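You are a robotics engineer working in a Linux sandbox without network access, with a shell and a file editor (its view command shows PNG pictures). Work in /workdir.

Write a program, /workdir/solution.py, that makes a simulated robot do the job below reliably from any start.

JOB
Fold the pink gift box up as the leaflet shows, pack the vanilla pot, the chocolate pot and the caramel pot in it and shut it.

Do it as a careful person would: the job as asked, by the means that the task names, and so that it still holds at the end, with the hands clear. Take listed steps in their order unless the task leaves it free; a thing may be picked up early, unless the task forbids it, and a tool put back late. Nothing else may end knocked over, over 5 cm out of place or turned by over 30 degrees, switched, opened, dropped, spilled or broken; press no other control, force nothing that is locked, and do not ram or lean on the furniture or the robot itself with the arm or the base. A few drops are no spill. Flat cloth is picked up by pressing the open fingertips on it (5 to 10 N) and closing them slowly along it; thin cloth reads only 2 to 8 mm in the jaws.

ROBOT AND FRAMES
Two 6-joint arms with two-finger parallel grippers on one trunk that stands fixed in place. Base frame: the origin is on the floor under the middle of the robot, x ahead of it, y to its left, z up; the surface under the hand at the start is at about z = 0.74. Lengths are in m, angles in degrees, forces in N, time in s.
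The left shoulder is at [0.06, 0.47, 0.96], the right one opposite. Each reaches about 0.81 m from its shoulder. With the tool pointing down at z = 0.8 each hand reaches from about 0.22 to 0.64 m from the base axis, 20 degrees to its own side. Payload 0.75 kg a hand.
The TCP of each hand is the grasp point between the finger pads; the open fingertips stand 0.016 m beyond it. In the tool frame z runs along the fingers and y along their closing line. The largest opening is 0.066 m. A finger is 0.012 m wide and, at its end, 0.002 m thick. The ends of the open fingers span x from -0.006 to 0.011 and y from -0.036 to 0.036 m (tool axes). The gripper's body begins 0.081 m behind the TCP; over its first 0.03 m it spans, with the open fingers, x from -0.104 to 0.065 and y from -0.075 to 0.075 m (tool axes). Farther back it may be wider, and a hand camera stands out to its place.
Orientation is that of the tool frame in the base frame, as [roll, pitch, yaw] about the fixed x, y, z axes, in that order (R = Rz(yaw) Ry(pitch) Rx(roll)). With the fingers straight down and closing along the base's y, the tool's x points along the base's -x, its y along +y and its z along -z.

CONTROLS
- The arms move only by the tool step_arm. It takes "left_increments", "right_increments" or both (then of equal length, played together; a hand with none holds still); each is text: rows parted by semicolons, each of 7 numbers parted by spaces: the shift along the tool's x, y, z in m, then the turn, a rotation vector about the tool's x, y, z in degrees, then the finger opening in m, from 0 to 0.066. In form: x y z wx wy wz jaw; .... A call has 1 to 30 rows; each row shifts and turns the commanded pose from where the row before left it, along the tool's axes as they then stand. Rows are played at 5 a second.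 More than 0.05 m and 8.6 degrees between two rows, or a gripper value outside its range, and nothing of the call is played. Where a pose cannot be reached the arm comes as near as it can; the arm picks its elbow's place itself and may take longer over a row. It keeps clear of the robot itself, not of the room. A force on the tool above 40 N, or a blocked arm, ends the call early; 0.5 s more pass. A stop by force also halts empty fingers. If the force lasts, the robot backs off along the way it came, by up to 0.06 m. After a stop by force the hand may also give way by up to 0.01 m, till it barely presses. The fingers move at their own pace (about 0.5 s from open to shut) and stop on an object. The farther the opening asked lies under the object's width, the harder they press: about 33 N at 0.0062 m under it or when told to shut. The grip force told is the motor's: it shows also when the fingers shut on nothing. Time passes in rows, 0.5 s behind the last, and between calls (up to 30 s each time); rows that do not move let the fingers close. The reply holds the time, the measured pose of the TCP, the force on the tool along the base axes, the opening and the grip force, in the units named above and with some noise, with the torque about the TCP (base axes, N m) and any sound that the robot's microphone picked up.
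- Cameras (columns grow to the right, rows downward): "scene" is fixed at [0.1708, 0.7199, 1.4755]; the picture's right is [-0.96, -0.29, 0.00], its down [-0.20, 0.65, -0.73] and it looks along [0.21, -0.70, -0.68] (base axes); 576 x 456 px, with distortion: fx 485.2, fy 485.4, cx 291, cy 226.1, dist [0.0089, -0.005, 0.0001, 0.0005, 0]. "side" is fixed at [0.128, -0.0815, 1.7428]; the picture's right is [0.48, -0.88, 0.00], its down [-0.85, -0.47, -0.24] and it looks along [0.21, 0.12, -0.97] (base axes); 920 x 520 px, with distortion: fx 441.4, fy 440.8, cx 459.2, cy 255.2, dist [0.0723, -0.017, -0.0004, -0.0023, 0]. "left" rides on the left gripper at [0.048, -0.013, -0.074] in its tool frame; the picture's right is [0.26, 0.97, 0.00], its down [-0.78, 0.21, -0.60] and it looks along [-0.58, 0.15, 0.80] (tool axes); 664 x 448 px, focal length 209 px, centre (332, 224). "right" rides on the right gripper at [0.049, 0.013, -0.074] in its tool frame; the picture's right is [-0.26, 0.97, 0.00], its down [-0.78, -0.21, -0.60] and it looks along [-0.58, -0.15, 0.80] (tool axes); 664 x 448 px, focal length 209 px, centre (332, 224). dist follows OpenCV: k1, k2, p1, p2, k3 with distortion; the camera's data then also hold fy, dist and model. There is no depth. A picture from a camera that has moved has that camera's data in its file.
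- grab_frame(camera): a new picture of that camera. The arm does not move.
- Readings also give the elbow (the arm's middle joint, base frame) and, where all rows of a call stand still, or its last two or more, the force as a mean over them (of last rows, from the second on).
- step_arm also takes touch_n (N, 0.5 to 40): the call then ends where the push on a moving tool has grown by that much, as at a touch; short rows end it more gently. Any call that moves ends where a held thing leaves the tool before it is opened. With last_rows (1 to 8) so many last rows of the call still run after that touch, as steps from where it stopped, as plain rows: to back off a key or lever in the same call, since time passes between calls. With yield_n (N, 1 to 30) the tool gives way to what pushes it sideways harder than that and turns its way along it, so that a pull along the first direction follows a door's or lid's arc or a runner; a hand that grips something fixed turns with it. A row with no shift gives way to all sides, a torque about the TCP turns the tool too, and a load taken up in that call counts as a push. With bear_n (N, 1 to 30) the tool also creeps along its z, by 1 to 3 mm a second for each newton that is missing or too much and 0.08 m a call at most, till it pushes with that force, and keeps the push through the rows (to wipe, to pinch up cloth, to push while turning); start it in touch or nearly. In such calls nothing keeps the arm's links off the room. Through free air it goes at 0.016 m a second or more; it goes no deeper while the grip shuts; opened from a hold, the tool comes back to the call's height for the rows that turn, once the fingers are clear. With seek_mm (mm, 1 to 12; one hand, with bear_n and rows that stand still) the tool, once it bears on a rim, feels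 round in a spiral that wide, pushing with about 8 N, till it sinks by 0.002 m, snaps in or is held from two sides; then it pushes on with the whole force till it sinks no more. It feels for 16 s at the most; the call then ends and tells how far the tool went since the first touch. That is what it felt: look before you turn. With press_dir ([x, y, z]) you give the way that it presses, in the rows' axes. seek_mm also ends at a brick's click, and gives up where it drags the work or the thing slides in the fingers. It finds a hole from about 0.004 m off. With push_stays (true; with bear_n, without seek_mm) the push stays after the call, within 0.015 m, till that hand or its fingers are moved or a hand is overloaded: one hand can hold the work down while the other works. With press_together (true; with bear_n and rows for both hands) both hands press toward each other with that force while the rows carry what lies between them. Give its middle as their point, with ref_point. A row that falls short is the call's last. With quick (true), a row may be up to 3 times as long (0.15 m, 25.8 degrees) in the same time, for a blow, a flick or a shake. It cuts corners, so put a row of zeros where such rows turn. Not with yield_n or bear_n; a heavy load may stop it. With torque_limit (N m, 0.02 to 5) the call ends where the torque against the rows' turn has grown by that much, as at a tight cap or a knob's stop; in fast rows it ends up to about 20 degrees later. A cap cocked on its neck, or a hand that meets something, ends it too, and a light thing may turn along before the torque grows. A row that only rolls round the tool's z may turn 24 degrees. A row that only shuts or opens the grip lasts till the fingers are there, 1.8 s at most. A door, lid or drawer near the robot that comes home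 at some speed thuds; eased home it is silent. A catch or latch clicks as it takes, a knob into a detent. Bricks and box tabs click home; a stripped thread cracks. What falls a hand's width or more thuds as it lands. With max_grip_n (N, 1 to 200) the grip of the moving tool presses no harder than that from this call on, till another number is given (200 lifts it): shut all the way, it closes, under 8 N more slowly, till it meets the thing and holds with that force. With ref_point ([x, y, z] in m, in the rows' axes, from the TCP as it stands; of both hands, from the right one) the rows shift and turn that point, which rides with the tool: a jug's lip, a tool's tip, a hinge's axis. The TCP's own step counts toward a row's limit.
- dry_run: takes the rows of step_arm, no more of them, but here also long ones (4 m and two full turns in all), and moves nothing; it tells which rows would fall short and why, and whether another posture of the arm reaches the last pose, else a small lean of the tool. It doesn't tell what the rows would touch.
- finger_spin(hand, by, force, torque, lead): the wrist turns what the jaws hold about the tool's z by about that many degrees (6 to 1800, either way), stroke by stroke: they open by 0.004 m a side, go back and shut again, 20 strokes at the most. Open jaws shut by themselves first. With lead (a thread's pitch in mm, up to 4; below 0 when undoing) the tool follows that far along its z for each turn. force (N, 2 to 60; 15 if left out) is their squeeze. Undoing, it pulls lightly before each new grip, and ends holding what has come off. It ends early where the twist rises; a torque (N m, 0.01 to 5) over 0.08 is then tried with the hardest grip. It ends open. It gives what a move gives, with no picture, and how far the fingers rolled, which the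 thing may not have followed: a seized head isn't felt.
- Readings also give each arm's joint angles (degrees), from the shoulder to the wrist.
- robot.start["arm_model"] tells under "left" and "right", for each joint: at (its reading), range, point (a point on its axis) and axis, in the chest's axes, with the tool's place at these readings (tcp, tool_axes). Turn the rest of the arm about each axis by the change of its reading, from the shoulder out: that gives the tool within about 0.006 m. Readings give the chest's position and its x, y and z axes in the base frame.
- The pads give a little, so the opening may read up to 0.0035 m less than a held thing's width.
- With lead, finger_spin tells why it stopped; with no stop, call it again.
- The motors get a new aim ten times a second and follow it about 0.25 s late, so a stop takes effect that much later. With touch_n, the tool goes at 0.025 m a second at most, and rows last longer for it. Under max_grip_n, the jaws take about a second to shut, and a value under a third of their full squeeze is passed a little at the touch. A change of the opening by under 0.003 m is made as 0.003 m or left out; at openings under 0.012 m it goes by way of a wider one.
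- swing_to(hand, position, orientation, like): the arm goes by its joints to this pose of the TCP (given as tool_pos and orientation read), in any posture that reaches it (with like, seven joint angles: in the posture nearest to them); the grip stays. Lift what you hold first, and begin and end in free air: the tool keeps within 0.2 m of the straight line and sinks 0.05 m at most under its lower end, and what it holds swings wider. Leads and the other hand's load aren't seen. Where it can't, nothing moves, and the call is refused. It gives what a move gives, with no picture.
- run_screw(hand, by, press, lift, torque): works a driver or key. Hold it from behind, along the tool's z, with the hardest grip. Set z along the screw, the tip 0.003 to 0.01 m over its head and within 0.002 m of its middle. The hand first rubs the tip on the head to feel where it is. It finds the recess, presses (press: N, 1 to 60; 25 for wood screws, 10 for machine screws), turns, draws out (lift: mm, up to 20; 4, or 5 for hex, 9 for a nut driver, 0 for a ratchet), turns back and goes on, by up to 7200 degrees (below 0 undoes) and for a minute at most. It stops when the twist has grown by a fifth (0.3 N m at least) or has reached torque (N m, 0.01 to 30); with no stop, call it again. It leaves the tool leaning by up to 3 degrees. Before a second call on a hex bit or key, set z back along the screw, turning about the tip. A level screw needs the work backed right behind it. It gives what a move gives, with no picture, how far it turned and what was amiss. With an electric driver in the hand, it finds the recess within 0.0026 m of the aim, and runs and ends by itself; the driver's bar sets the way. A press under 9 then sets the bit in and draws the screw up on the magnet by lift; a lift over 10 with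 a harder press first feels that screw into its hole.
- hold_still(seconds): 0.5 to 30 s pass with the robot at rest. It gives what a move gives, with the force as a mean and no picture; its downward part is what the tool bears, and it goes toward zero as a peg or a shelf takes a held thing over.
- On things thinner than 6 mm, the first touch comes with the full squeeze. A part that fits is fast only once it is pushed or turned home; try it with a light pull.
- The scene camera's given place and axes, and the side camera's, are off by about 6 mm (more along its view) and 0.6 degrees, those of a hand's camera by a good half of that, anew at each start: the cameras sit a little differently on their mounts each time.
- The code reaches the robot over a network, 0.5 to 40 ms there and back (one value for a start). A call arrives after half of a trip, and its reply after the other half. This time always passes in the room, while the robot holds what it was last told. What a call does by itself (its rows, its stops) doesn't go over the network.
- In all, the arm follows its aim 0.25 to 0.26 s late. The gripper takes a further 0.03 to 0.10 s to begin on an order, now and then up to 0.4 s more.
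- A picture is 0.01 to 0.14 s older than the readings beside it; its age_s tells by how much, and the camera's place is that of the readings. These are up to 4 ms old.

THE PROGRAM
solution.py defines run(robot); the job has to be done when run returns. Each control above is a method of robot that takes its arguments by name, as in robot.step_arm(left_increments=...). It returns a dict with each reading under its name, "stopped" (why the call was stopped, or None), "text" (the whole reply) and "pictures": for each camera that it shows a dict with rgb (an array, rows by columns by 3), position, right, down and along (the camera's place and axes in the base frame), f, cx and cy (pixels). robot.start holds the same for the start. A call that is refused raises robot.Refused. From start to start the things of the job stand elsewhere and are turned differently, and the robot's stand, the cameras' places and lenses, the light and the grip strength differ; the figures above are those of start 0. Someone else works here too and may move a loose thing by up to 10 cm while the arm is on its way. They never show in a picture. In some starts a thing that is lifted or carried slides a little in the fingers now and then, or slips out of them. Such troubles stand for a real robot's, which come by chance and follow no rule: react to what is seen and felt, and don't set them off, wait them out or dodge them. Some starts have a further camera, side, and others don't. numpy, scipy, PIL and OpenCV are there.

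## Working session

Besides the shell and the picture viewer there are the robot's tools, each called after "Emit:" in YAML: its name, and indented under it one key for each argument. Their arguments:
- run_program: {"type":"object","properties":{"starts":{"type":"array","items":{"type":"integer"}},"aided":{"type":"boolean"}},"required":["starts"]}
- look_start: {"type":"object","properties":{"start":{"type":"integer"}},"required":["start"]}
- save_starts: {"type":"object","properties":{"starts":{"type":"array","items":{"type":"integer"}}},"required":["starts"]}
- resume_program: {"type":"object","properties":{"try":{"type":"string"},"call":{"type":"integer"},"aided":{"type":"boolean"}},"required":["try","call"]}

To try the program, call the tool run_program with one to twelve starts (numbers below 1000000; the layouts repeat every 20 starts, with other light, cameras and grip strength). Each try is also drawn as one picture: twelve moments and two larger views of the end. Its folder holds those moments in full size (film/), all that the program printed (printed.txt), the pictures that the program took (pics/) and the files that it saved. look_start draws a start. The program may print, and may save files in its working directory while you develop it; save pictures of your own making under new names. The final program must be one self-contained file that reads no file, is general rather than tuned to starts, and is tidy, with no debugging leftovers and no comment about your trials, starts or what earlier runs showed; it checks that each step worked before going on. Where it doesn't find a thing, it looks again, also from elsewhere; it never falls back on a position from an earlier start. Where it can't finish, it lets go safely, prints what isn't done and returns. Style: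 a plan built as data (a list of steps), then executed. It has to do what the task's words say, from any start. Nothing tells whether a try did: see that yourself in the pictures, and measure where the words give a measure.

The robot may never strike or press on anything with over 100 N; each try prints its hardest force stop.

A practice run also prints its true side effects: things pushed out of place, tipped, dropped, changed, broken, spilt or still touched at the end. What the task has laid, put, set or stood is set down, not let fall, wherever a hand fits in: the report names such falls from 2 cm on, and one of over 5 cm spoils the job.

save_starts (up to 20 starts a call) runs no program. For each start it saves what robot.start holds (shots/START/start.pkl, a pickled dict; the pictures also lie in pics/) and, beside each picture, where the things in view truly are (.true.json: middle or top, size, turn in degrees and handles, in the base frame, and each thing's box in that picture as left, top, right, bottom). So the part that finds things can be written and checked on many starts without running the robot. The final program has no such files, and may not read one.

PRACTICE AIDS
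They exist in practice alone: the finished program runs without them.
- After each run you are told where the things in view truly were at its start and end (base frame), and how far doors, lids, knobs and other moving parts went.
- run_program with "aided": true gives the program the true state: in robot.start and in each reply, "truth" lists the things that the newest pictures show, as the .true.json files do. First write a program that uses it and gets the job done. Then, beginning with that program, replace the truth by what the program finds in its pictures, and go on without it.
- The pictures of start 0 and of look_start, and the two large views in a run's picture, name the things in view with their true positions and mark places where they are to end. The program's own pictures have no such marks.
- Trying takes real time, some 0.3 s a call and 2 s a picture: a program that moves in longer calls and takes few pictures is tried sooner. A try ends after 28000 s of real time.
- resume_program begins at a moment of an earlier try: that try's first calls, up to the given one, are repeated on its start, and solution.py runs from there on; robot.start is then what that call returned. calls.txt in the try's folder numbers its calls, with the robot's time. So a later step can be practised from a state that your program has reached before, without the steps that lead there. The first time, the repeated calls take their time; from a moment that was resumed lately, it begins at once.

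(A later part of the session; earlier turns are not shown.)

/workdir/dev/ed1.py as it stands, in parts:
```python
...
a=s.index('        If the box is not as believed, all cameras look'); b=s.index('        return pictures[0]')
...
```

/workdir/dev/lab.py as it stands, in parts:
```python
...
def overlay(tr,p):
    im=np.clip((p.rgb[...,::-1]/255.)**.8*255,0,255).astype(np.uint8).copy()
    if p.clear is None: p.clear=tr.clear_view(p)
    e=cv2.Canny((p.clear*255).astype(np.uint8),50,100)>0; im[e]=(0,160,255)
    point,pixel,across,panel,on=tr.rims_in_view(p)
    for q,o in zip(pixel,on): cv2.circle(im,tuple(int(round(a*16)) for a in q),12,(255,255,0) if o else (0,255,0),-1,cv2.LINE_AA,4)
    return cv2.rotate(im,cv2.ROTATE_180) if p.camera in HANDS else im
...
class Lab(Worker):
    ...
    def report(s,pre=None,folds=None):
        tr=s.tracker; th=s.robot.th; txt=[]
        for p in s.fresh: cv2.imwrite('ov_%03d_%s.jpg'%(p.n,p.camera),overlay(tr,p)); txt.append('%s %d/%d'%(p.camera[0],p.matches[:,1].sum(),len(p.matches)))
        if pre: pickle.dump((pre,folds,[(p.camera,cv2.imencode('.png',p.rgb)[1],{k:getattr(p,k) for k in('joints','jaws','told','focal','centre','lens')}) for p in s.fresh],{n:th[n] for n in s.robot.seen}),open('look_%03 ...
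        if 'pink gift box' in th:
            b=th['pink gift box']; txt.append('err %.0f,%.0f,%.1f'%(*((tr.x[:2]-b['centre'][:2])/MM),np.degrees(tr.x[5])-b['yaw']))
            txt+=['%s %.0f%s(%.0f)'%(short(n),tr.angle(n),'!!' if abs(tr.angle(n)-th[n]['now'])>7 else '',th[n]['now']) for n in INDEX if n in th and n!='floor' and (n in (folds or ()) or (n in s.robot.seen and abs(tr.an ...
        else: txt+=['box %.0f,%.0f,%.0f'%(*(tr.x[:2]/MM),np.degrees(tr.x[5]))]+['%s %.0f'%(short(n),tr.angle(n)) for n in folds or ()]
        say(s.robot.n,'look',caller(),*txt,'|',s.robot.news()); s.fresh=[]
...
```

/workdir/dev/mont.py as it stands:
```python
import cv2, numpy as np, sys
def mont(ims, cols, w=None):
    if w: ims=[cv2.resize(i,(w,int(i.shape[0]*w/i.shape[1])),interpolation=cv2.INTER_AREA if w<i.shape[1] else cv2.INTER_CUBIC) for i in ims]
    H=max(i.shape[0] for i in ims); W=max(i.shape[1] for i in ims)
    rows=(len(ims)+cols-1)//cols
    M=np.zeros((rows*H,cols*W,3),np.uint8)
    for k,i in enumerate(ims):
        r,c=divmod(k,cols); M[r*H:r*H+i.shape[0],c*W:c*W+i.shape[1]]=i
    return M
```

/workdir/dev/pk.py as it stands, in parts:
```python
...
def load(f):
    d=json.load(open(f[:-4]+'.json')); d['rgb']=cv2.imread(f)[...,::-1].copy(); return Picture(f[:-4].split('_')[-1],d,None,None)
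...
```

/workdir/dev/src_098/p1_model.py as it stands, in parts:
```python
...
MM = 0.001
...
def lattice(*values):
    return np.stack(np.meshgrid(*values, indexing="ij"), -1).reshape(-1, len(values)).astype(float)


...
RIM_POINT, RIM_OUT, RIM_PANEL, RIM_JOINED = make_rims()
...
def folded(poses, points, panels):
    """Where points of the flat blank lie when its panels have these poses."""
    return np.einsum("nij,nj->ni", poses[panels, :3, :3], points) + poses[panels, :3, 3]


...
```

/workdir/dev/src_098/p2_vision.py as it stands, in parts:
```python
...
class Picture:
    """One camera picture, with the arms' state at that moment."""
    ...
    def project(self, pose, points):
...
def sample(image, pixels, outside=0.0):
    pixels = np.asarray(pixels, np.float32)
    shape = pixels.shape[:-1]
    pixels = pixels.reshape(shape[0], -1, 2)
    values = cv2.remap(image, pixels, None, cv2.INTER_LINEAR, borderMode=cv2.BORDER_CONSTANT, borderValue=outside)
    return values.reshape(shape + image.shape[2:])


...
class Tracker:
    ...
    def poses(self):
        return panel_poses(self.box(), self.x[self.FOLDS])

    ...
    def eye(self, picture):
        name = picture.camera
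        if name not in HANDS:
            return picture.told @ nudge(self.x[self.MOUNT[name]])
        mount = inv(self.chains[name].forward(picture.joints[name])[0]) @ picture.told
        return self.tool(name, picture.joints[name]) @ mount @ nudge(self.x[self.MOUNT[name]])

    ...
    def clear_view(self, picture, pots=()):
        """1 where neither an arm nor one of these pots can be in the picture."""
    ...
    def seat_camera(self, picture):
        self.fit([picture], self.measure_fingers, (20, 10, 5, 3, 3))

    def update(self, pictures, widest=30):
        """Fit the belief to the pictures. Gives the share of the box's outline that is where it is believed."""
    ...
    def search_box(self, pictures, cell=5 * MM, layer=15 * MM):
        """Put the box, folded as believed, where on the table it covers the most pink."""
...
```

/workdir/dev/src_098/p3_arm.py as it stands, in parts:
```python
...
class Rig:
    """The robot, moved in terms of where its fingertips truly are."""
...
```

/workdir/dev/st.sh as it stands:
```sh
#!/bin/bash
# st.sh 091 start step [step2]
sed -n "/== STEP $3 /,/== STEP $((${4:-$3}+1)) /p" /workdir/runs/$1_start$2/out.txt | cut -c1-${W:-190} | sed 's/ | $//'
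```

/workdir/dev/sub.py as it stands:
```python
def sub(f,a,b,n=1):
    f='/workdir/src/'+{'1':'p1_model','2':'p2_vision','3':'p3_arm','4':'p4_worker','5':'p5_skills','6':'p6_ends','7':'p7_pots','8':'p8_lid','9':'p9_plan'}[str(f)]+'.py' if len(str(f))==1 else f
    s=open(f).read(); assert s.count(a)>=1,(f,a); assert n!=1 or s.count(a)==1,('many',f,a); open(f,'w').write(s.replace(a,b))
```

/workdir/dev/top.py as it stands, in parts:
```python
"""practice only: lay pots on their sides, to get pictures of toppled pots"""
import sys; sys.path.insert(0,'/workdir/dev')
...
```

View /workdir/dev/t.png

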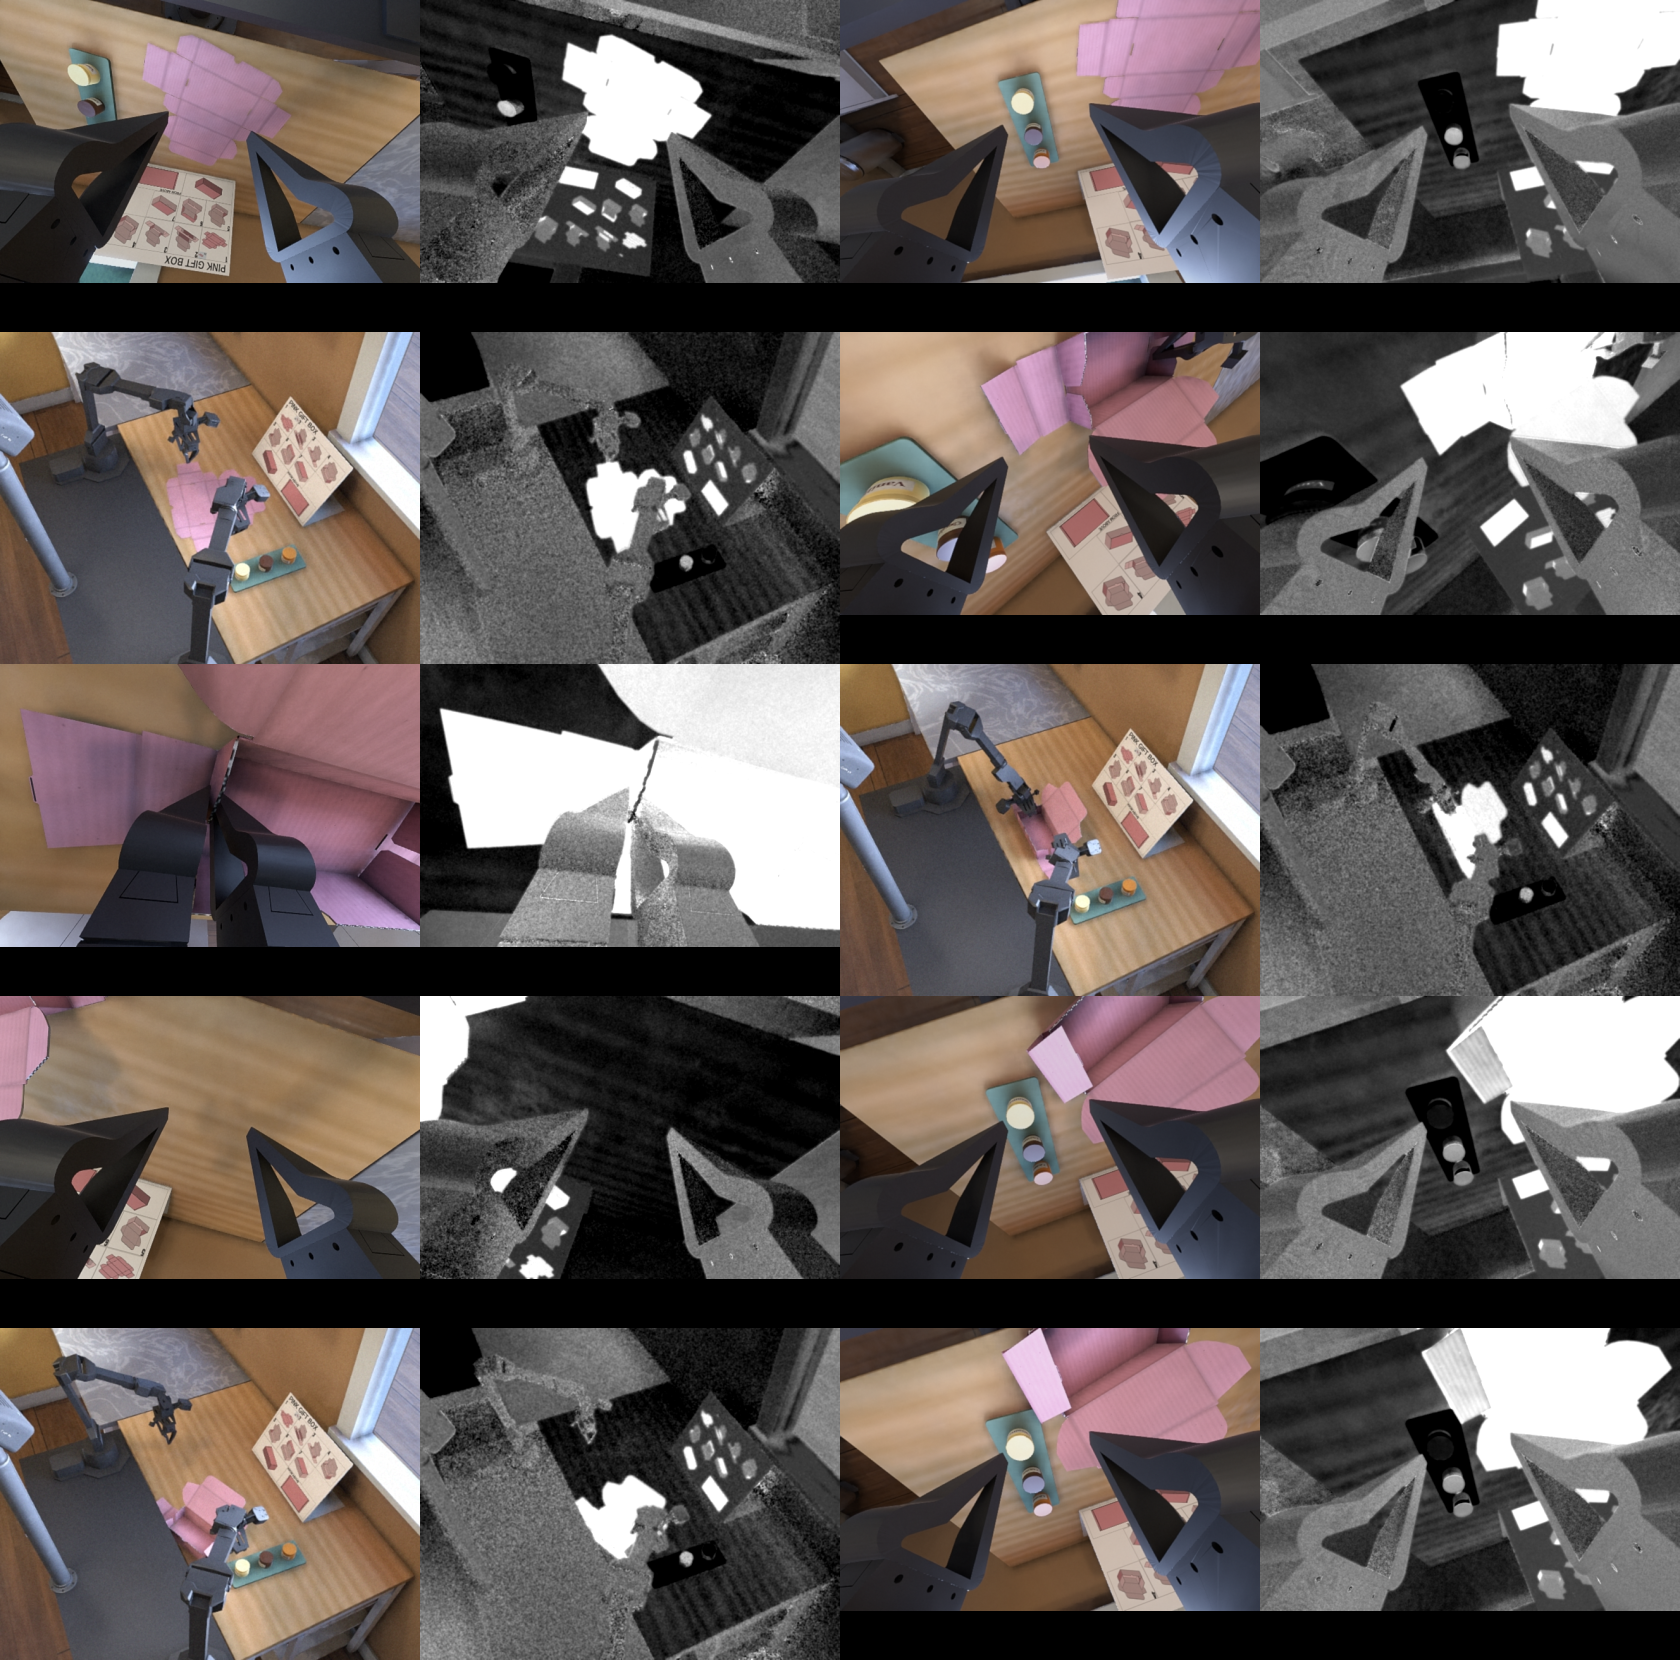

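Emit:
save_starts:
  starts: [47]

```text
shots/47: start.pkl, pics/000_scene.true.json, pics/000_right.true.json, pics/000_left.true.json, pics/000_side.true.json
```

```bash
cd /workdir; ls shots | tr '\n' ' '; cat dev/rp.py; cat dev/rt.py | head -40
```

```text
0 1 10 11 12 13 14 15 16 17 18 19 2 3 4 47 5 6 7 8 9 """replay saved looks offline"""
import sys,pickle,glob,time,os
os.environ['OMP_NUM_THREADS']=os.environ['OPENBLAS_NUM_THREADS']='1'
sys.path.insert(0,'/workdir/dev')
from lab import *
def load(f):
    pre,folds,pics,th=pickle.load(open(f,'rb')); tr=pickle.loads(pre); out=[]
    for cam,png,d in pics:
        t=d['told']; p=Picture(cam,dict(rgb=cv2.imdecode(png,1),right=t[:3,0],down=t[:3,1],along=t[:3,2],position=t[:3,3],f=d['focal'][0],fy=d['focal'][1],cx=d['centre'][0]+.5,cy=d['centre'][1]+.5,dist=d['lens']),d['joints'],d['jaws']); out.append(p)
    return tr,folds,out,th
def line(tr,th,folds):
    txt=[]
    if 'pink gift box' in th: b=th['pink gift box']; txt.append('err %.0f,%.0f,%.1f'%(*((tr.x[:2]-b['centre'][:2])/MM),np.degrees(tr.x[5])-b['yaw']))
    txt+=['%s %.0f%s(%.0f)'%(short(n),tr.angle(n),'!!' if abs(tr.angle(n)-th[n]['now'])>7 else '',th[n]['now']) for n in INDEX if n in th and n!='floor' and (n in (folds or ()) or abs(tr.angle(n)-th[n]['now'])>4)]
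    txt+=['%s %.0f(?)'%(short(n),tr.angle(n)) for n in folds or () if n not in th]
    return ' '.join(txt)
from fk import *
import fk
def job_at(run,call):
    st=pickle.load(open(f'/workdir/runs/{run}/states.pkl','rb'))
    d,th,k=pickle.loads(st[call]); job=Fk.__new__(Fk); job.__dict__.update(d); return job,k
if __name__=='__main__':
    job,k=job_at(sys.argv[1],int(sys.argv[2]))
    op=Fk.play
    def play(s,paths,free=False,**kw):
        if 'lock_end' in caller() and LEFT in paths:
            print(caller(),len(paths[LEFT]))
            F=s.tracker.faces()
            for q,j,f in paths[LEFT]:
                T=s.tracker.tool(LEFT,q); a=s.aim_at(T@TIP)
                gs=[clearance(T+np.eye(4)*0,j,F[FACE_PANEL==i]) for i in (2,3,4,INDEX['left wing'])]
                print(np.degrees(q).round(),a.point.round(),(a.axes[:,0]*10).round(),(np.array(gs)/MM).round())
        op(s,paths,free,**kw)
    Fk.play=play
    try: lock_end(job,RIGHT)
    except Trouble as e: print(e)
```

```bash
cd /workdir; cat > dev/fb.py <<'E'
"""find_blank offline on saved starts"""
import sys,os,pickle,glob,json,time
os.environ['OMP_NUM_THREADS']=os.environ['OPENBLAS_NUM_THREADS']='1'
sys.path.insert(0,'/workdir/dev')
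from lab import *
from mont import mont
def setup(n):
    st=pickle.load(open(f'/workdir/shots/{n}/start.pkl','rb'))
    class R: start=st
    rig=Rig(R); J={h:a.joints for h,a in rig.arms.items()}; Wd={h:a.width for h,a in rig.arms.items()}
    pics=[Picture(c,st['pictures'][c],J,Wd) for c in('left','right','scene')]
    th=[t for f in glob.glob(f'/workdir/shots/{n}/pics/*.true.json') for t in (lambda j:j if isinstance(j,list) else j.get('things',j))(json.load(open(f))) if t['name']=='pink gift box']
    return rig.tracker,pics,th[0] if th else None
def report(n,tr,pics,th,m):
    e='err %.0f,%.0f,%.1f'%(*((tr.x[:2]-th['centre'][:2])/MM),np.degrees(tr.x[5])-th['yaw']) if th else ''
    return '%s m%.2f %s %s offL %s offR %s'%(n,m,' '.join('%s %d/%d'%(p.camera[0],p.matches[:,1].sum(),len(p.matches)) for p in pics),e,np.degrees(tr.x[22:28]),np.degrees(tr.x[28:34]))
if __name__=='__main__':
    for n in sys.argv[1:]:
        tr,pics,th=setup(n)
        for p in pics[:2]: tr.seat_camera(p)
        tr.search_box(pics); m=tr.update(pics,45); print(report(n,tr,pics,th,m))
        cv2.imwrite('/workdir/dev/t.png',mont([overlay(tr,p) for p in pics],3,600))
E
python3 dev/fb.py 0 1 2 3 47
```

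```text
0 m0.99 l 265/267 r 126/127 s 363/369 err 1,-0,0.3 offL [ 0.4  0.   0.1 -1.4 -1.5  1.2] offR [-0.3  0.2  0.2 -0.1  0.5  1.5]
1 m0.94 l 274/276 r 151/154 s 327/368 err -2,-0,0.1 offL [-0.4  0.1  0.1  0.6 -0.1  0.2] offR [ 0.6  0.2  0.1 -1.8  0.2 -2.9]
2 m0.99 l 264/266 r 101/102 s 269/271 err -1,-2,-0.1 offL [ 0.4  0.1  0.1 -0.7 -0.5 -1.2] offR [ 0.4  0.1  0.  -0.7 -0.4 -2.6]
3 m0.93 l 261/264 r 126/135 s 330/371 err -3,-1,0.3 offL [ 0.6 -0.  -0.2 -2.7 -0.5  1.7] offR [ 0.1 -0.1  0.  -0.4 -0.8  0.4]
47 m0.79 l 302/305 r 0/119 s 154/158 err 4,5,0.2 offL [-0.6  0.1  0.1  4.2 -1.1 -3.6] offR [-0.   0.   0.1  1.   0.4  1.2]
```

View /workdir/dev/t.png

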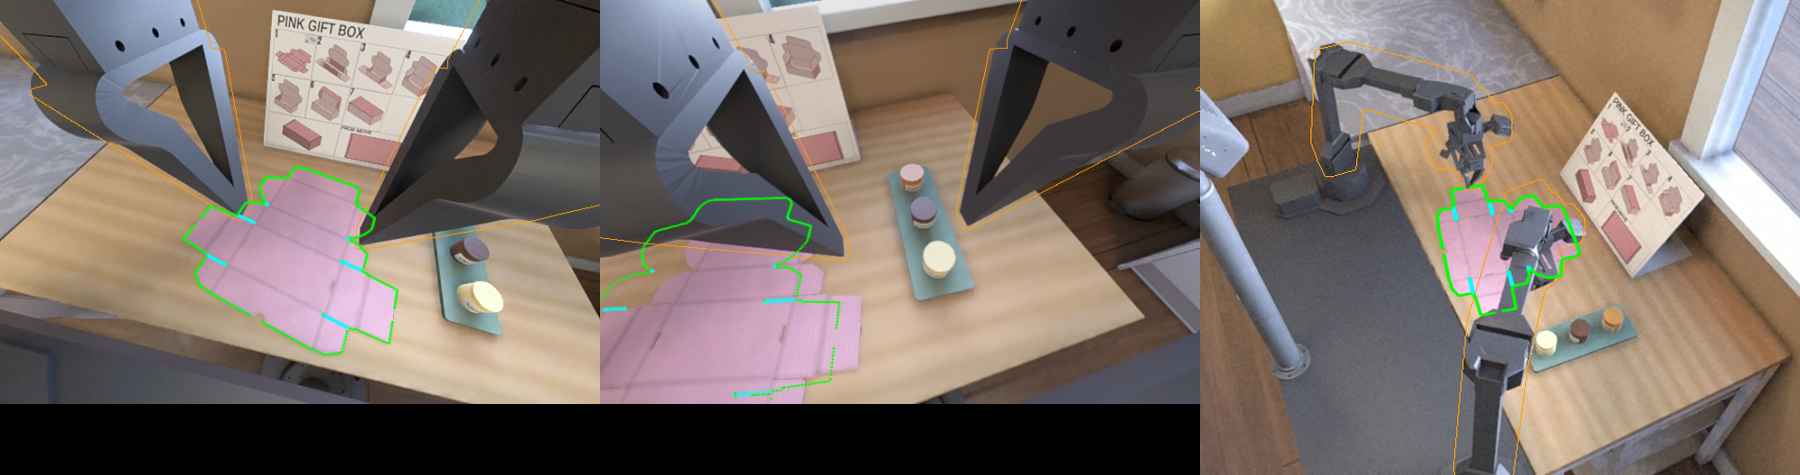

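Emit:
save_starts:
  starts: [1000,1001,1002,1003,1004,1005,1006,1007,1008,1009,1010,1011,1012,1013,1014,1015,1016,1017,1018,1019]

```text
shots/1000: start.pkl, pics/000_scene.true.json, pics/000_right.true.json, pics/000_left.true.json, pics/000_side.true.json
shots/1001: start.pkl, pics/000_scene.true.json, pics/000_right.true.json, pics/000_left.true.json, pics/000_side.true.json
shots/1002: start.pkl, pics/000_scene.true.json, pics/000_right.true.json, pics/000_left.true.json, pics/000_side.true.json
shots/1003: start.pkl, pics/000_scene.true.json, pics/000_right.true.json, pics/000_left.true.json, pics/000_side.true.json
shots/1004: start.pkl, pics/000_scene.true.json, pics/000_right.true.json, pics/000_left.true.json, pics/000_side.true.json
shots/1005: start.pkl, pics/000_scene.true.json, pics/000_right.true.json, pics/000_left.true.json, pics/000_side.true.json
shots/1006: start.pkl, pics/000_scene.true.json, pics/000_right.true.json, pics/000_left.true.json, pics/000_side.true.json
shots/1007: start.pkl, pics/000_scene.true.json, pics/000_right.true.json, pics/000_left.true.json, pics/000_side.true.json
shots/1008: start.pkl, pics/000_scene.true.json, pics/000_right.true.json, pics/000_left.true.json, pics/000_side.true.json
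shots/1009: start.pkl, pics/000_scene.true.json, pics/000_right.true.json, pics/000_left.true.json, pics/000_side.true.json
shots/1010: start.pkl, pics/000_scene.true.json, pics/000_right.true.json, pics/000_left.true.json, pics/000_side.true.json
shots/1011: start.pkl, pics/000_scene.true.json, pics/000_right.true.json, pics/000_left.true.json, pics/000_side.true.json
shots/1012: start.pkl, pics/000_scene.true.json, pics/000_right.true.json, pics/000_left.true.json, pics/000_side.true.json
shots/1013: start.pkl, pics/000_scene.true.json, pics/000_right.true.json, pics/000_left.true.json, pics/000_side.true.json
shots/1014: start.pkl, pics/000_scene.true.json, pics/000_right.true.json, pics/000_left.true.json, pics/000_side.true.json
shots/1015: start.pkl, pics/000_scene.true.json, pics/000_right.true.json, pics/000_left.true.json, pics/000_side.true.json
shots/1016: start.pkl, pics/000_scene.true.json, pics/000_right.true.json, pics/000_left.true.json, pics/000_side.true.json
shots/1017: start.pkl, pics/000_scene.true.json, pics/000_right.true.json, pics/000_left.true.json, pics/000_side.true.json
shots/1018: start.pkl, pics/000_scene.true.json, pics/000_right.true.json, pics/000_left.true.json, pics/000_side.true.json
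shots/1019: start.pkl, pics/000_scene.true.json, pics/000_right.true.json, pics/000_left.true.json, pics/000_side.true.json
```

Emit:
save_starts:
  starts: [1020,1021,1022,1023,1024,1025,1026,1027,1028,1029,1030,1031,1032,1033,1034,1035,1036,1037,1038,1039]

```text
shots/1020: start.pkl, pics/000_scene.true.json, pics/000_right.true.json, pics/000_left.true.json, pics/000_side.true.json
shots/1021: start.pkl, pics/000_scene.true.json, pics/000_right.true.json, pics/000_left.true.json, pics/000_side.true.json
shots/1022: start.pkl, pics/000_scene.true.json, pics/000_right.true.json, pics/000_left.true.json, pics/000_side.true.json
shots/1023: start.pkl, pics/000_scene.true.json, pics/000_right.true.json, pics/000_left.true.json, pics/000_side.true.json
shots/1024: start.pkl, pics/000_scene.true.json, pics/000_right.true.json, pics/000_left.true.json, pics/000_side.true.json
shots/1025: start.pkl, pics/000_scene.true.json, pics/000_right.true.json, pics/000_left.true.json, pics/000_side.true.json
shots/1026: start.pkl, pics/000_scene.true.json, pics/000_right.true.json, pics/000_left.true.json, pics/000_side.true.json
shots/1027: start.pkl, pics/000_scene.true.json, pics/000_right.true.json, pics/000_left.true.json, pics/000_side.true.json
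shots/1028: start.pkl, pics/000_scene.true.json, pics/000_right.true.json, pics/000_left.true.json, pics/000_side.true.json
shots/1029: start.pkl, pics/000_scene.true.json, pics/000_right.true.json, pics/000_left.true.json, pics/000_side.true.json
shots/1030: start.pkl, pics/000_scene.true.json, pics/000_right.true.json, pics/000_left.true.json, pics/000_side.true.json
shots/1031: start.pkl, pics/000_scene.true.json, pics/000_right.true.json, pics/000_left.true.json, pics/000_side.true.json
shots/1032: start.pkl, pics/000_scene.true.json, pics/000_right.true.json, pics/000_left.true.json, pics/000_side.true.json
shots/1033: start.pkl, pics/000_scene.true.json, pics/000_right.true.json, pics/000_left.true.json, pics/000_side.true.json
shots/1034: start.pkl, pics/000_scene.true.json, pics/000_right.true.json, pics/000_left.true.json, pics/000_side.true.json
shots/1035: start.pkl, pics/000_scene.true.json, pics/000_right.true.json, pics/000_left.true.json, pics/000_side.true.json
shots/1036: start.pkl, pics/000_scene.true.json, pics/000_right.true.json, pics/000_left.true.json, pics/000_side.true.json
shots/1037: start.pkl, pics/000_scene.true.json, pics/000_right.true.json, pics/000_left.true.json, pics/000_side.true.json
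shots/1038: start.pkl, pics/000_scene.true.json, pics/000_right.true.json, pics/000_left.true.json, pics/000_side.true.json
shots/1039: start.pkl, pics/000_scene.true.json, pics/000_right.true.json, pics/000_left.true.json, pics/000_side.true.json
```

Emit:
save_starts:
  starts: [1040,1041,1042,1043,1044,1045,1046,1047,1048,1049,1050,1051,1052,1053,1054,1055,1056,1057,1058,1059]

```text
shots/1040: start.pkl, pics/000_scene.true.json, pics/000_right.true.json, pics/000_left.true.json, pics/000_side.true.json
shots/1041: start.pkl, pics/000_scene.true.json, pics/000_right.true.json, pics/000_left.true.json, pics/000_side.true.json
shots/1042: start.pkl, pics/000_scene.true.json, pics/000_right.true.json, pics/000_left.true.json, pics/000_side.true.json
shots/1043: start.pkl, pics/000_scene.true.json, pics/000_right.true.json, pics/000_left.true.json, pics/000_side.true.json
shots/1044: start.pkl, pics/000_scene.true.json, pics/000_right.true.json, pics/000_left.true.json, pics/000_side.true.json
shots/1045: start.pkl, pics/000_scene.true.json, pics/000_right.true.json, pics/000_left.true.json, pics/000_side.true.json
shots/1046: start.pkl, pics/000_scene.true.json, pics/000_right.true.json, pics/000_left.true.json, pics/000_side.true.json
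shots/1047: start.pkl, pics/000_scene.true.json, pics/000_right.true.json, pics/000_left.true.json, pics/000_side.true.json
shots/1048: start.pkl, pics/000_scene.true.json, pics/000_right.true.json, pics/000_left.true.json, pics/000_side.true.json
shots/1049: start.pkl, pics/000_scene.true.json, pics/000_right.true.json, pics/000_left.true.json, pics/000_side.true.json
shots/1050: start.pkl, pics/000_scene.true.json, pics/000_right.true.json, pics/000_left.true.json, pics/000_side.true.json
shots/1051: start.pkl, pics/000_scene.true.json, pics/000_right.true.json, pics/000_left.true.json, pics/000_side.true.json
shots/1052: start.pkl, pics/000_scene.true.json, pics/000_right.true.json, pics/000_left.true.json, pics/000_side.true.json
shots/1053: start.pkl, pics/000_scene.true.json, pics/000_right.true.json, pics/000_left.true.json, pics/000_side.true.json
shots/1054: start.pkl, pics/000_scene.true.json, pics/000_right.true.json, pics/000_left.true.json, pics/000_side.true.json
shots/1055: start.pkl, pics/000_scene.true.json, pics/000_right.true.json, pics/000_left.true.json, pics/000_side.true.json
shots/1056: start.pkl, pics/000_scene.true.json, pics/000_right.true.json, pics/000_left.true.json, pics/000_side.true.json
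shots/1057: start.pkl, pics/000_scene.true.json, pics/000_right.true.json, pics/000_left.true.json, pics/000_side.true.json
shots/1058: start.pkl, pics/000_scene.true.json, pics/000_right.true.json, pics/000_left.true.json, pics/000_side.true.json
shots/1059: start.pkl, pics/000_scene.true.json, pics/000_right.true.json, pics/000_left.true.json, pics/000_side.true.json
```

```bash
cd /workdir; time (python3 dev/fb.py $(seq 1000 1029) > /tmp/a1.txt & python3 dev/fb.py $(seq 1030 1059) > /tmp/a2.txt; wait); cat /tmp/a1.txt /tmp/a2.txt > /tmp/base.txt; awk '{split($4,a,"/");split($6,b,"/");split($8,c,"/"); if(a[1]<0.88*a[2]||b[1]<0.88*b[2]||c[1]<0.8*c[2]||b[2]<70) print}' /tmp/base.txt
```

```text
1000 m0.96 l 249/250 r 100/116 s 228/234 err 3,-1,-0.3 offL [ 0.4  0.1 -0.1 -1.6 -1.6  0.7] offR [-0.4  0.2 -0.  -0.1  0.4  2.1]
1011 m0.89 l 225/227 r 125/126 s 237/306 err -5,1,0.5 offL [-0.6  0.  -0.   0.1  1.6 -0.4] offR [-0.3 -0.2 -0.1  2.2  1.   0.6]
1014 m0.96 l 257/259 r 93/111 s 121/121 err 3,1,-0.5 offL [-0.7  0.2 -0.2  0.8  0.   1. ] offR [ 0.3 -0.5 -0.2  1.5 -0.1 -2. ]
1055 m0.90 l 278/280 r 129/130 s 285/362 err -2,1,-0.7 offL [ 0.7  0.1  0.3 -1.6 -1.   0.6] offR [ 0.2  0.2  0.1 -0.5  0.4 -0.1]
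1059 m0.91 l 249/252 r 88/108 s 302/340 err -0,-0,-0.7 offL [-1.3  0.   0.1  2.4  0.9  0.8] offR [-0.3 -0.2  0.2  1.2  0.9  0.4]
real	0m45.509s
user	1m25.659s
sys	0m2.944s
```

```bash
cd /workdir; cat dev/sub.py; python3 - <<'E'
import sys; sys.path.insert(0,'dev')
from sub import sub
sub(2,'''    def agreement(self, picture):''','''    def search_wrist(self, picture):
        """Set a hand's wrist offsets to where its camera sees pink inside the box's outline and none outside."""
        wrist, clear, free = self.OFFSETS[picture.camera][3:], self.clear_view(picture), RIM_JOINED < 0
        sides = [folded(self.poses(), RIM_POINT[free] + gap * RIM_OUT[free], RIM_PANEL[free]) for gap in (-7 * MM, 7 * MM)]

        def worth(offsets):
            self.x[wrist] = np.radians(offsets)
            pixels = picture.project(self.eye(picture), np.array(sides))[0]
            return np.subtract(*sample(picture.pink, pixels)) @ sample(clear, pixels).min(0) - offsets @ offsets / 4

        self.x[wrist] = np.radians(max(lattice(*[np.arange(-7.5, 8, 1.5)] * 3), key=worth))

    def agreement(self, picture):''')
sub(5,'''        for picture in pictures[:2]:
            tracker.seat_camera(picture)
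        tracker.search_box(pictures)
        if tracker.update(pictures, 45) > 0.7:
            return
''','''        tracker.search_box(pictures)
        tracker.update(pictures[2:], 45)
        for picture in pictures[:2]:
            tracker.seat_camera(picture)
            tracker.search_wrist(picture)
        tracker.update(pictures[:2], 30)
        if all(picture.matches[:, 1].sum() > 0.6 * len(picture.matches) + 10 for picture in pictures):
            return
''')
E
cat > dev/fb2.py <<'E'
from fb import *
for n in sys.argv[1:]:
    tr,pics,th=setup(n); t=time.time()
    tr.search_box(pics); tr.update(pics[2:],45)
    for p in pics[:2]: tr.seat_camera(p); tr.search_wrist(p)
    w=np.degrees(tr.x[[25,26,27,31,32,33]]); m=tr.update(pics[:2],30); print(report(n,tr,pics,th,m),w,'%.1fs'%(time.time()-t))
E
cd dev; time (python3 fb2.py 47 $(seq 1000 1029) > /tmp/a1.txt & python3 fb2.py $(seq 1030 1059) > /tmp/a2.txt; wait); cat /tmp/a1.txt /tmp/a2.txt > /tmp/new.txt; head -5 /tmp/new.txt; head -4 /tmp/base.txt; echo; awk '{split($4,a,"/");split($6,b,"/");split($8,c,"/"); if(a[1]<0.88*a[2]||b[1]<0.88*b[2]||c[1]<0.8*c[2]||b[2]<70) print}' /tmp/new.txt; for f in base new; do awk '{split($10,e,","); s+=e[1]^2+e[2]^2; y+=e[3]^2; n++} END{print sqrt(s/n), sqrt(y/n)}' /tmp/$f.txt; done
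```

```text
def sub(f,a,b,n=1):
    f='/workdir/src/'+{'1':'p1_model','2':'p2_vision','3':'p3_arm','4':'p4_worker','5':'p5_skills','6':'p6_ends','7':'p7_pots','8':'p8_lid','9':'p9_plan'}[str(f)]+'.py' if len(str(f))==1 else f
    s=open(f).read(); assert s.count(a)>=1,(f,a); assert n!=1 or s.count(a)==1,('many',f,a); open(f,'w').write(s.replace(a,b))
47 m0.99 l 303/305 r 134/137 s 153/158 err 7,7,-0.2 offL [-1.5  0.1  0.2  4.5 -1.1 -5. ] offR [-0.1 -0.2  0.1  3.9 -3.   1. ] [ 3.  -1.5 -3.   3.  -4.5  1.5] 4.4s
1000 m0.95 l 249/250 r 100/116 s 229/235 err 2,-1,-0.3 offL [ 0.6 -0.   0.1 -1.6 -1.6  0.9] offR [-0.1  0.  -0.1 -0.2  0.9  2.4] [ 0.  -1.5  0.   0.   1.5  3. ] 4.2s
1001 m0.98 l 266/268 r 86/90 s 303/305 err -4,-5,0.4 offL [-0.   0.1  0.1  1.  -0.1  0.7] offR [ 0.2 -0.1 -0.2 -1.6  1.3 -3.7] [ 1.5  0.   0.  -1.5  1.5 -3. ] 4.1s
1002 m0.99 l 265/267 r 125/127 s 364/366 err -1,2,0.1 offL [ 0.   0.1  0.2 -0.7 -0.3 -1.4] offR [ 0.4  0.4  0.2 -0.6 -1.4 -3. ] [-1.5  0.   0.   0.  -1.5 -3. ] 4.2s
1003 m0.99 l 262/264 r 80/80 s 346/369 err 3,3,-0.4 offL [ 0.4  0.1  0.  -3.8 -1.   1. ] offR [ 0.3  0.3  0.3 -0.4 -1.8  1.2] [-3.  -1.5  1.5  0.  -1.5  0. ] 4.2s
1000 m0.96 l 249/250 r 100/116 s 228/234 err 3,-1,-0.3 offL [ 0.4  0.1 -0.1 -1.6 -1.6  0.7] offR [-0.4  0.2 -0.  -0.1  0.4  2.1]
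1001 m0.99 l 266/268 r 86/90 s 303/305 err -4,-3,0.3 offL [-0.1  0.1  0.1  0.9 -0.   0.6] offR [ 0.4 -0.1  0.  -1.6  0.9 -3.3]
1002 m0.99 l 265/267 r 125/127 s 364/366 err -2,1,-0.1 offL [ 0.1  0.1  0.3 -0.6 -0.3 -1.5] offR [ 0.7  0.3 -0.1 -0.7 -0.9 -2.4]
1003 m0.97 l 262/264 r 80/80 s 346/369 err 3,2,-0.5 offL [ 0.1  0.1 -0.  -3.4 -0.9  0.5] offR [ 0.3  0.2  0.1 -0.4 -1.3  1.1]

1000 m0.95 l 249/250 r 100/116 s 229/235 err 2,-1,-0.3 offL [ 0.6 -0.   0.1 -1.6 -1.6  0.9] offR [-0.1  0.  -0.1 -0.2  0.9  2.4] [ 0.  -1.5  0.   0.   1.5  3. ] 4.2s
1011 m0.99 l 225/227 r 125/126 s 237/306 err -5,2,0.5 offL [-0.6  0.  -0.   0.1  1.7 -0.4] offR [-0.4 -0.2 -0.1  2.4  0.9  0.5] [0.  1.5 0.  1.5 0.  0. ] 5.1s
1014 m0.95 l 257/259 r 93/111 s 121/121 err 3,1,-0.3 offL [-0.6  0.2 -0.1  0.7 -0.1  1.3] offR [-0.1 -0.3 -0.1  1.8 -0.4 -2.7] [ 0.  -1.5  1.5  0.  -1.5 -3. ] 4.8s
1055 m0.99 l 278/280 r 129/130 s 285/362 err -2,1,-0.7 offL [ 0.8  0.1  0.3 -1.6 -1.   0.7] offR [ 0.2  0.2 -0.  -0.5  0.6 -0.1] [0.  0.  0.  0.  1.5 0. ] 5.6s
1059 m0.94 l 249/252 r 87/107 s 302/340 err -2,-0,-0.5 offL [-1.1  0.   0.1  2.4  1.1  1.2] offR [-0.4 -0.2  0.2  1.5  0.9  0. ] [ 1.5  0.   3.   0.   0.  -1.5] 4.3s
4.16333 0.438368
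4.76497 0.454846
real	2m32.816s
user	4m55.912s
sys	0m1.325s
```

```bash
cd /workdir; grep -H ">>.*lock the" runs/09[1-8]_*/out.txt | cut -c6-150; sed -n 296,326p runs/100_start54/calls.txt | tr '\n' ';'
```

```text
091_start4/out.txt:>>   lock the right end wall: the tab has not clicked
091_start4/out.txt:>>   lock the right end wall: stopped in row 20 (right hand): the force on the tool passed its limit at 43 N (the readings are
091_start4/out.txt:>>   lock the right end wall: stopped in row 20 (right hand): the force on the tool passed its limit at 42 N (the readings are
094_start11/out.txt:>>   lock the right end wall: stopped in row 6 (right hand): the held thing left the tool; the commanded pose is now the meas
094_start11/out.txt:>>   lock the left end wall: the tab has not clicked
094_start12/out.txt:>>   lock the right end wall: stopped in row 6 (right hand): the held thing left the tool; the commanded pose is now the meas
094_start12/out.txt:>>   lock the left end wall: stopped in row 6 (left hand): the held thing left the tool; the commanded pose is now the measur
094_start12/out.txt:>>   lock the left end wall: stopped in row 6 (left hand): the held thing left the tool; the commanded pose is now the measur
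094_start15/out.txt:>>   lock the left end wall: stopped in row 6 (left hand): the held thing left the tool; the commanded pose is now the measur
094_start16/out.txt:>>   lock the left end wall: stopped in row 6 (left hand): the held thing left the tool; the commanded pose is now the measur
094_start17/out.txt:>>   lock the left end wall: stopped in row 6 (left hand): the held thing left the tool; the commanded pose is now the measur
094_start18/out.txt:>>   lock the left end wall: stopped in row 6 (left hand): the held thing left the tool; the commanded pose is now the measur
094_start18/out.txt:>>   lock the left end wall: stopped in row 6 (left hand): the held thing left the tool; the commanded pose is now the measur
094_start8/out.txt:>>   lock the left end wall: stopped in row 6 (left hand): the held thing left the tool; the commanded pose is now the measure
094_start9/out.txt:>>   lock the left end wall: stopped in row 6 (left hand): the held thing left the tool; the commanded pose is now the measure
096_start28/out.txt:>>   lock the left end wall: the tab has not clicked
096_start29/out.txt:>>   lock the right end wall: the tab has not clicked
098_start43/out.txt:>>   lock the right end wall: the tab has not clicked
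098_start43/out.txt:>>   lock the left end wall: stopped in row 2 (right hand): the force on the tool passed its limit at 40 N (the readings are 
296 669.5 s step_arm;297 673.7 s step_arm;298 675.0 s step_arm;299 676.8 s step_arm;300 676.8 s grab_frame;301 676.8 s grab_frame;302 677.9 s step_arm;303 683.8 s step_arm;304 685.3 s step_arm;305 686.6 s step_arm;306 688.0 s step_arm;307 689.5 s step_arm;308 691.1 s step_arm;309 692.4 s step_arm;310 694.6 s step_arm;311 695.9 s step_arm;312 697.5 s step_arm;313 699.0 s step_arm;314 700.4 s step_arm;315 701.8 s step_arm;316 703.7 s step_arm;317 705.1 s step_arm;318 706.6 s step_arm;319 708.1 s step_arm;320 709.5 s step_arm;321 711.5 s step_arm;322 713.6 s step_arm;323 717.4 s step_arm;324 720.2 s step_arm;325 724.3 s step_arm;326 724.3 s grab_frame;
```

```bash
cd /workdir; W=150 dev/st.sh 096 28 20 | tail -n +12 | head -42; echo; W=150 dev/st.sh 098 43 18 | tail -n +14| head -40
```

```text
375 carry_pot:111 r -63,1,98 e1.8,-5.0,-2.5 j48.2/25 | van 337,119,829 t0
376 look carry_pot:113 r 19/19 err 2,-2,-0.7
377 carry_pot:119 r -63,1,80 e0.8,-1.6,0.2 j48.2/25 | van 340,121,814 t0
378 carry_pot:119 r -63,1,80 e0.6,-1.6,-0.8 j48.2/26
379 carry_pot:120 r -63,1,60 e3.3,-3.1,-7.8 j48.2/25 | van 338,118,786 t1
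380 carry_pot:110 r -59,-2,98 e1.5,0.1,-0.7 j48.2/26 | van 339,117,831 t1
381 carry_pot:111 r 227,-35,98 e-1.1,0.0,1.7 j48.2/26 | van 301,-166,834 t1
382 look carry_pot:113 r 118/118 err 2,-3,-0.8
383 carry_pot:119 r 227,-35,89 e1.3,-0.0,-2.1 j48.2/26 | van 300,-169,821 t1
384 carry_pot:119 r 227,-35,89 e-1.4,0.3,0.5 j48.2/25
385 carry_pot:120 r 227,-35,69 e1.5,-1.0,-2.1 j48.2/26 | van 299,-170,800 t1
386 carry_pot:121 r 227,-35,47 e2.1,-0.1,-0.6 j48.2/25 | van 299,-170,780 t0
387 carry_pot:122 r 227,-35,35 e-2.0,0.0,2.9 j48.2/25 F7,-2,15 | van 299,-166,771 t0
388 carry_pot:125 r 225,-35,38 e-1.7,-1.6,2.3 j56.1/0
389 carry_pot:126 r 225,-35,123 e-1.1,3.9,3.3 j56.1/0
>>   pack the vanilla pot: something is in the right hand's way
390 let_go:43 r 211,-29,180 e-2.2,-1.0,1.6 j65.9/0
393 look carry_out:59 l 87/88 r 120/123 s 103/104 err 3,-0,-0.2 L -36(-37) lw 11(12)
394 hover_over:83 r 229,-39,107 e-0.4,1.6,2.6 j65.9/0
395 look sight_pots:49 r 197/199 err 3,-2,-0.3
396 hover_over:83 r 226,-38,77 e1.1,-2.6,-1.2 j65.9/0
397 look sight_pots:49 r 192/195 err 2,-3,-0.5
398 grip_pot:97 r 225,-37,62 e0.6,1.1,-0.6 j65.9/0
399 grip_pot:98 r 225,-37,37 e-0.3,2.7,1.9 j65.9/0
400 grip_pot:98 r 225,-37,37 e-1.0,0.4,0.0 j65.9/0
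401 grip_pot:101 r 225,-37,37 e0.8,-2.8,-1.4 j47.9/25
402 carry_pot:110 r 225,-37,98 e-1.5,-1.0,-2.0 j47.9/25 | van 299,-164,833 t0
403 carry_pot:111 r -63,1,98 e-1.6,-5.5,-5.3 j47.9/25 | van 336,123,829 t0
404 look carry_pot:113 r 19/19 err 2,-3,-0.7
405 carry_pot:119 r -63,1,80 e-0.3,-1.6,-2.8 j47.9/25 | van 340,122,813 t1
406 carry_pot:119 r -63,1,80 e1.2,-1.3,-4.2 j47.9/25
407 carry_pot:120 r -63,1,60 e2.2,1.1,-1.1 j47.9/26 | van 342,120,795 t1
408 carry_pot:121 r -63,1,38 e2.3,-0.8,-2.7 j47.9/25 | van 340,120,771 t0
409 carry_pot:122 r -63,1,26 e-0.8,-0.4,1.4 j47.9/26 F7,-2,11 | van 341,123,763 t0
410 carry_pot:125 r -64,1,28 e-1.4,0.1,4.6 j55.9/0
411 carry_pot:126 r -64,1,113 e-1.2,-0.4,2.7 j55.9/0
412 look sight_pots:49 r 54/56 err 2,-0,-0.3
pots cho 2,-1,1 car 2,-4,1 van 2,-2,-0
== STEP 21 pack the chocolate pot @ 412 20:14

419 let_go:43 l -341,-35,162 e1.2,1.2,0.0 j65.5/0
420 let_go:43 r 199,-24,182 e0.4,-0.8,1.9 j65.9/0
423 look carry_out:60 l 58/78 r 145/156 s 65/67 err 2,2,-0.1 L -39(-40) lfe 92(90) lbe 91(88) lo 51(52) lt 39!!(26) li 64!!(75) lw 16(17)
424 clamp_end:31 r 103,-0,95 e0.2,-0.9,-0.4 j65.9/0
425 look clamp_end:31 r 96/108 err 4,1,-0.0
426 clamp_end:33 r 103,-0,20 e0.9,1.0,-0.2 j29.6/0
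427 clamp_end:34 r 103,-0,3 e-1.3,1.1,2.8 j11.3/0 F2,-1,15
428 clamp_end:35 r 103,-0,2 e-1.8,1.3,4.3 j5.1/29 F6,-3,24 | ri=86
429 roll_over:86 l -144,-8,107 e0.7,1.3,-0.9 j59.7/0 | box 336,50,742 -90 t0
430 roll_over:89 l -144,-8,57 e-1.1,0.8,0.4 j59.7/0
431 roll_over:89 l -92,-8,60 e-2.6,-1.0,-1.7 j53.8/0 | lo=82
432 roll_over:89 l -88,-8,41 e-1.9,1.0,-0.2 j38.2/1 | li=90 lo=90 lt=30
433 roll_over:93 l -102,-8,38 e-1.6,4.0,0.3 j9.4/1 | li=130 lt=39
434 roll_over:93 l -104,-8,38 e-1.9,2.7,-0.3 j5.1/18 | li=128 lt=51
435 lock_end:133 r 102,-20,73 e-1.1,0.1,-0.2 j21.1/0 | box 332,46,741 -91 t0 lt=53 ri=84
436 lock_end:133 r 104,0,158 e-0.2,-1.4,-2.2 j0.0/21
437 lock_end:133 r 104,-0,71 e1.4,-0.7,-1.2 j0.0/21 | li=126
438 lock_end:133 r 104,-0,58 e-0.7,0.1,3.3 j0.0/21 F3,-1,20
440 look lock_end:134 l 41/42 r 51/56 err 1,3,0.2
441 press_strip:111 l -103,-6,38 e-0.1,0.4,-0.6 j5.1/18 F9,4,0
442 press_strip:112 l -98,9,55 e-0.4,1.2,-0.5 j56.9/0 F-1,-2,1 | box 332,48,745 -91 t2
443 press_strip:114 l -98,9,48 e-1.6,1.7,-1.4 j57.7/2 F0,1,8 | box 332,48,741 -91 t0 lt=55
444 press_strip:117 l -99,9,47 e0.2,1.6,-1.6 j57.7/3 F4,1,9 | li=106 lt=74
445 TEXT ['heard: click']
445 press_strip:118 l -99,9,46 e-0.2,1.3,-2.0 j57.7/3 F0,2,14 | li=86 lt=94
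446 press_strip:119 l -100,10,69 e1.4,-0.1,-1.1 j56.9/0
447 lock_end:145 l -80,-19,129 e2.8,-1.4,-1.0 j65.9/0
449 look lock_end:145 l 135/176 s 178/182 err 2,2,0.2
== STEP 19 slide the box to the pots @ 449 59:57
```

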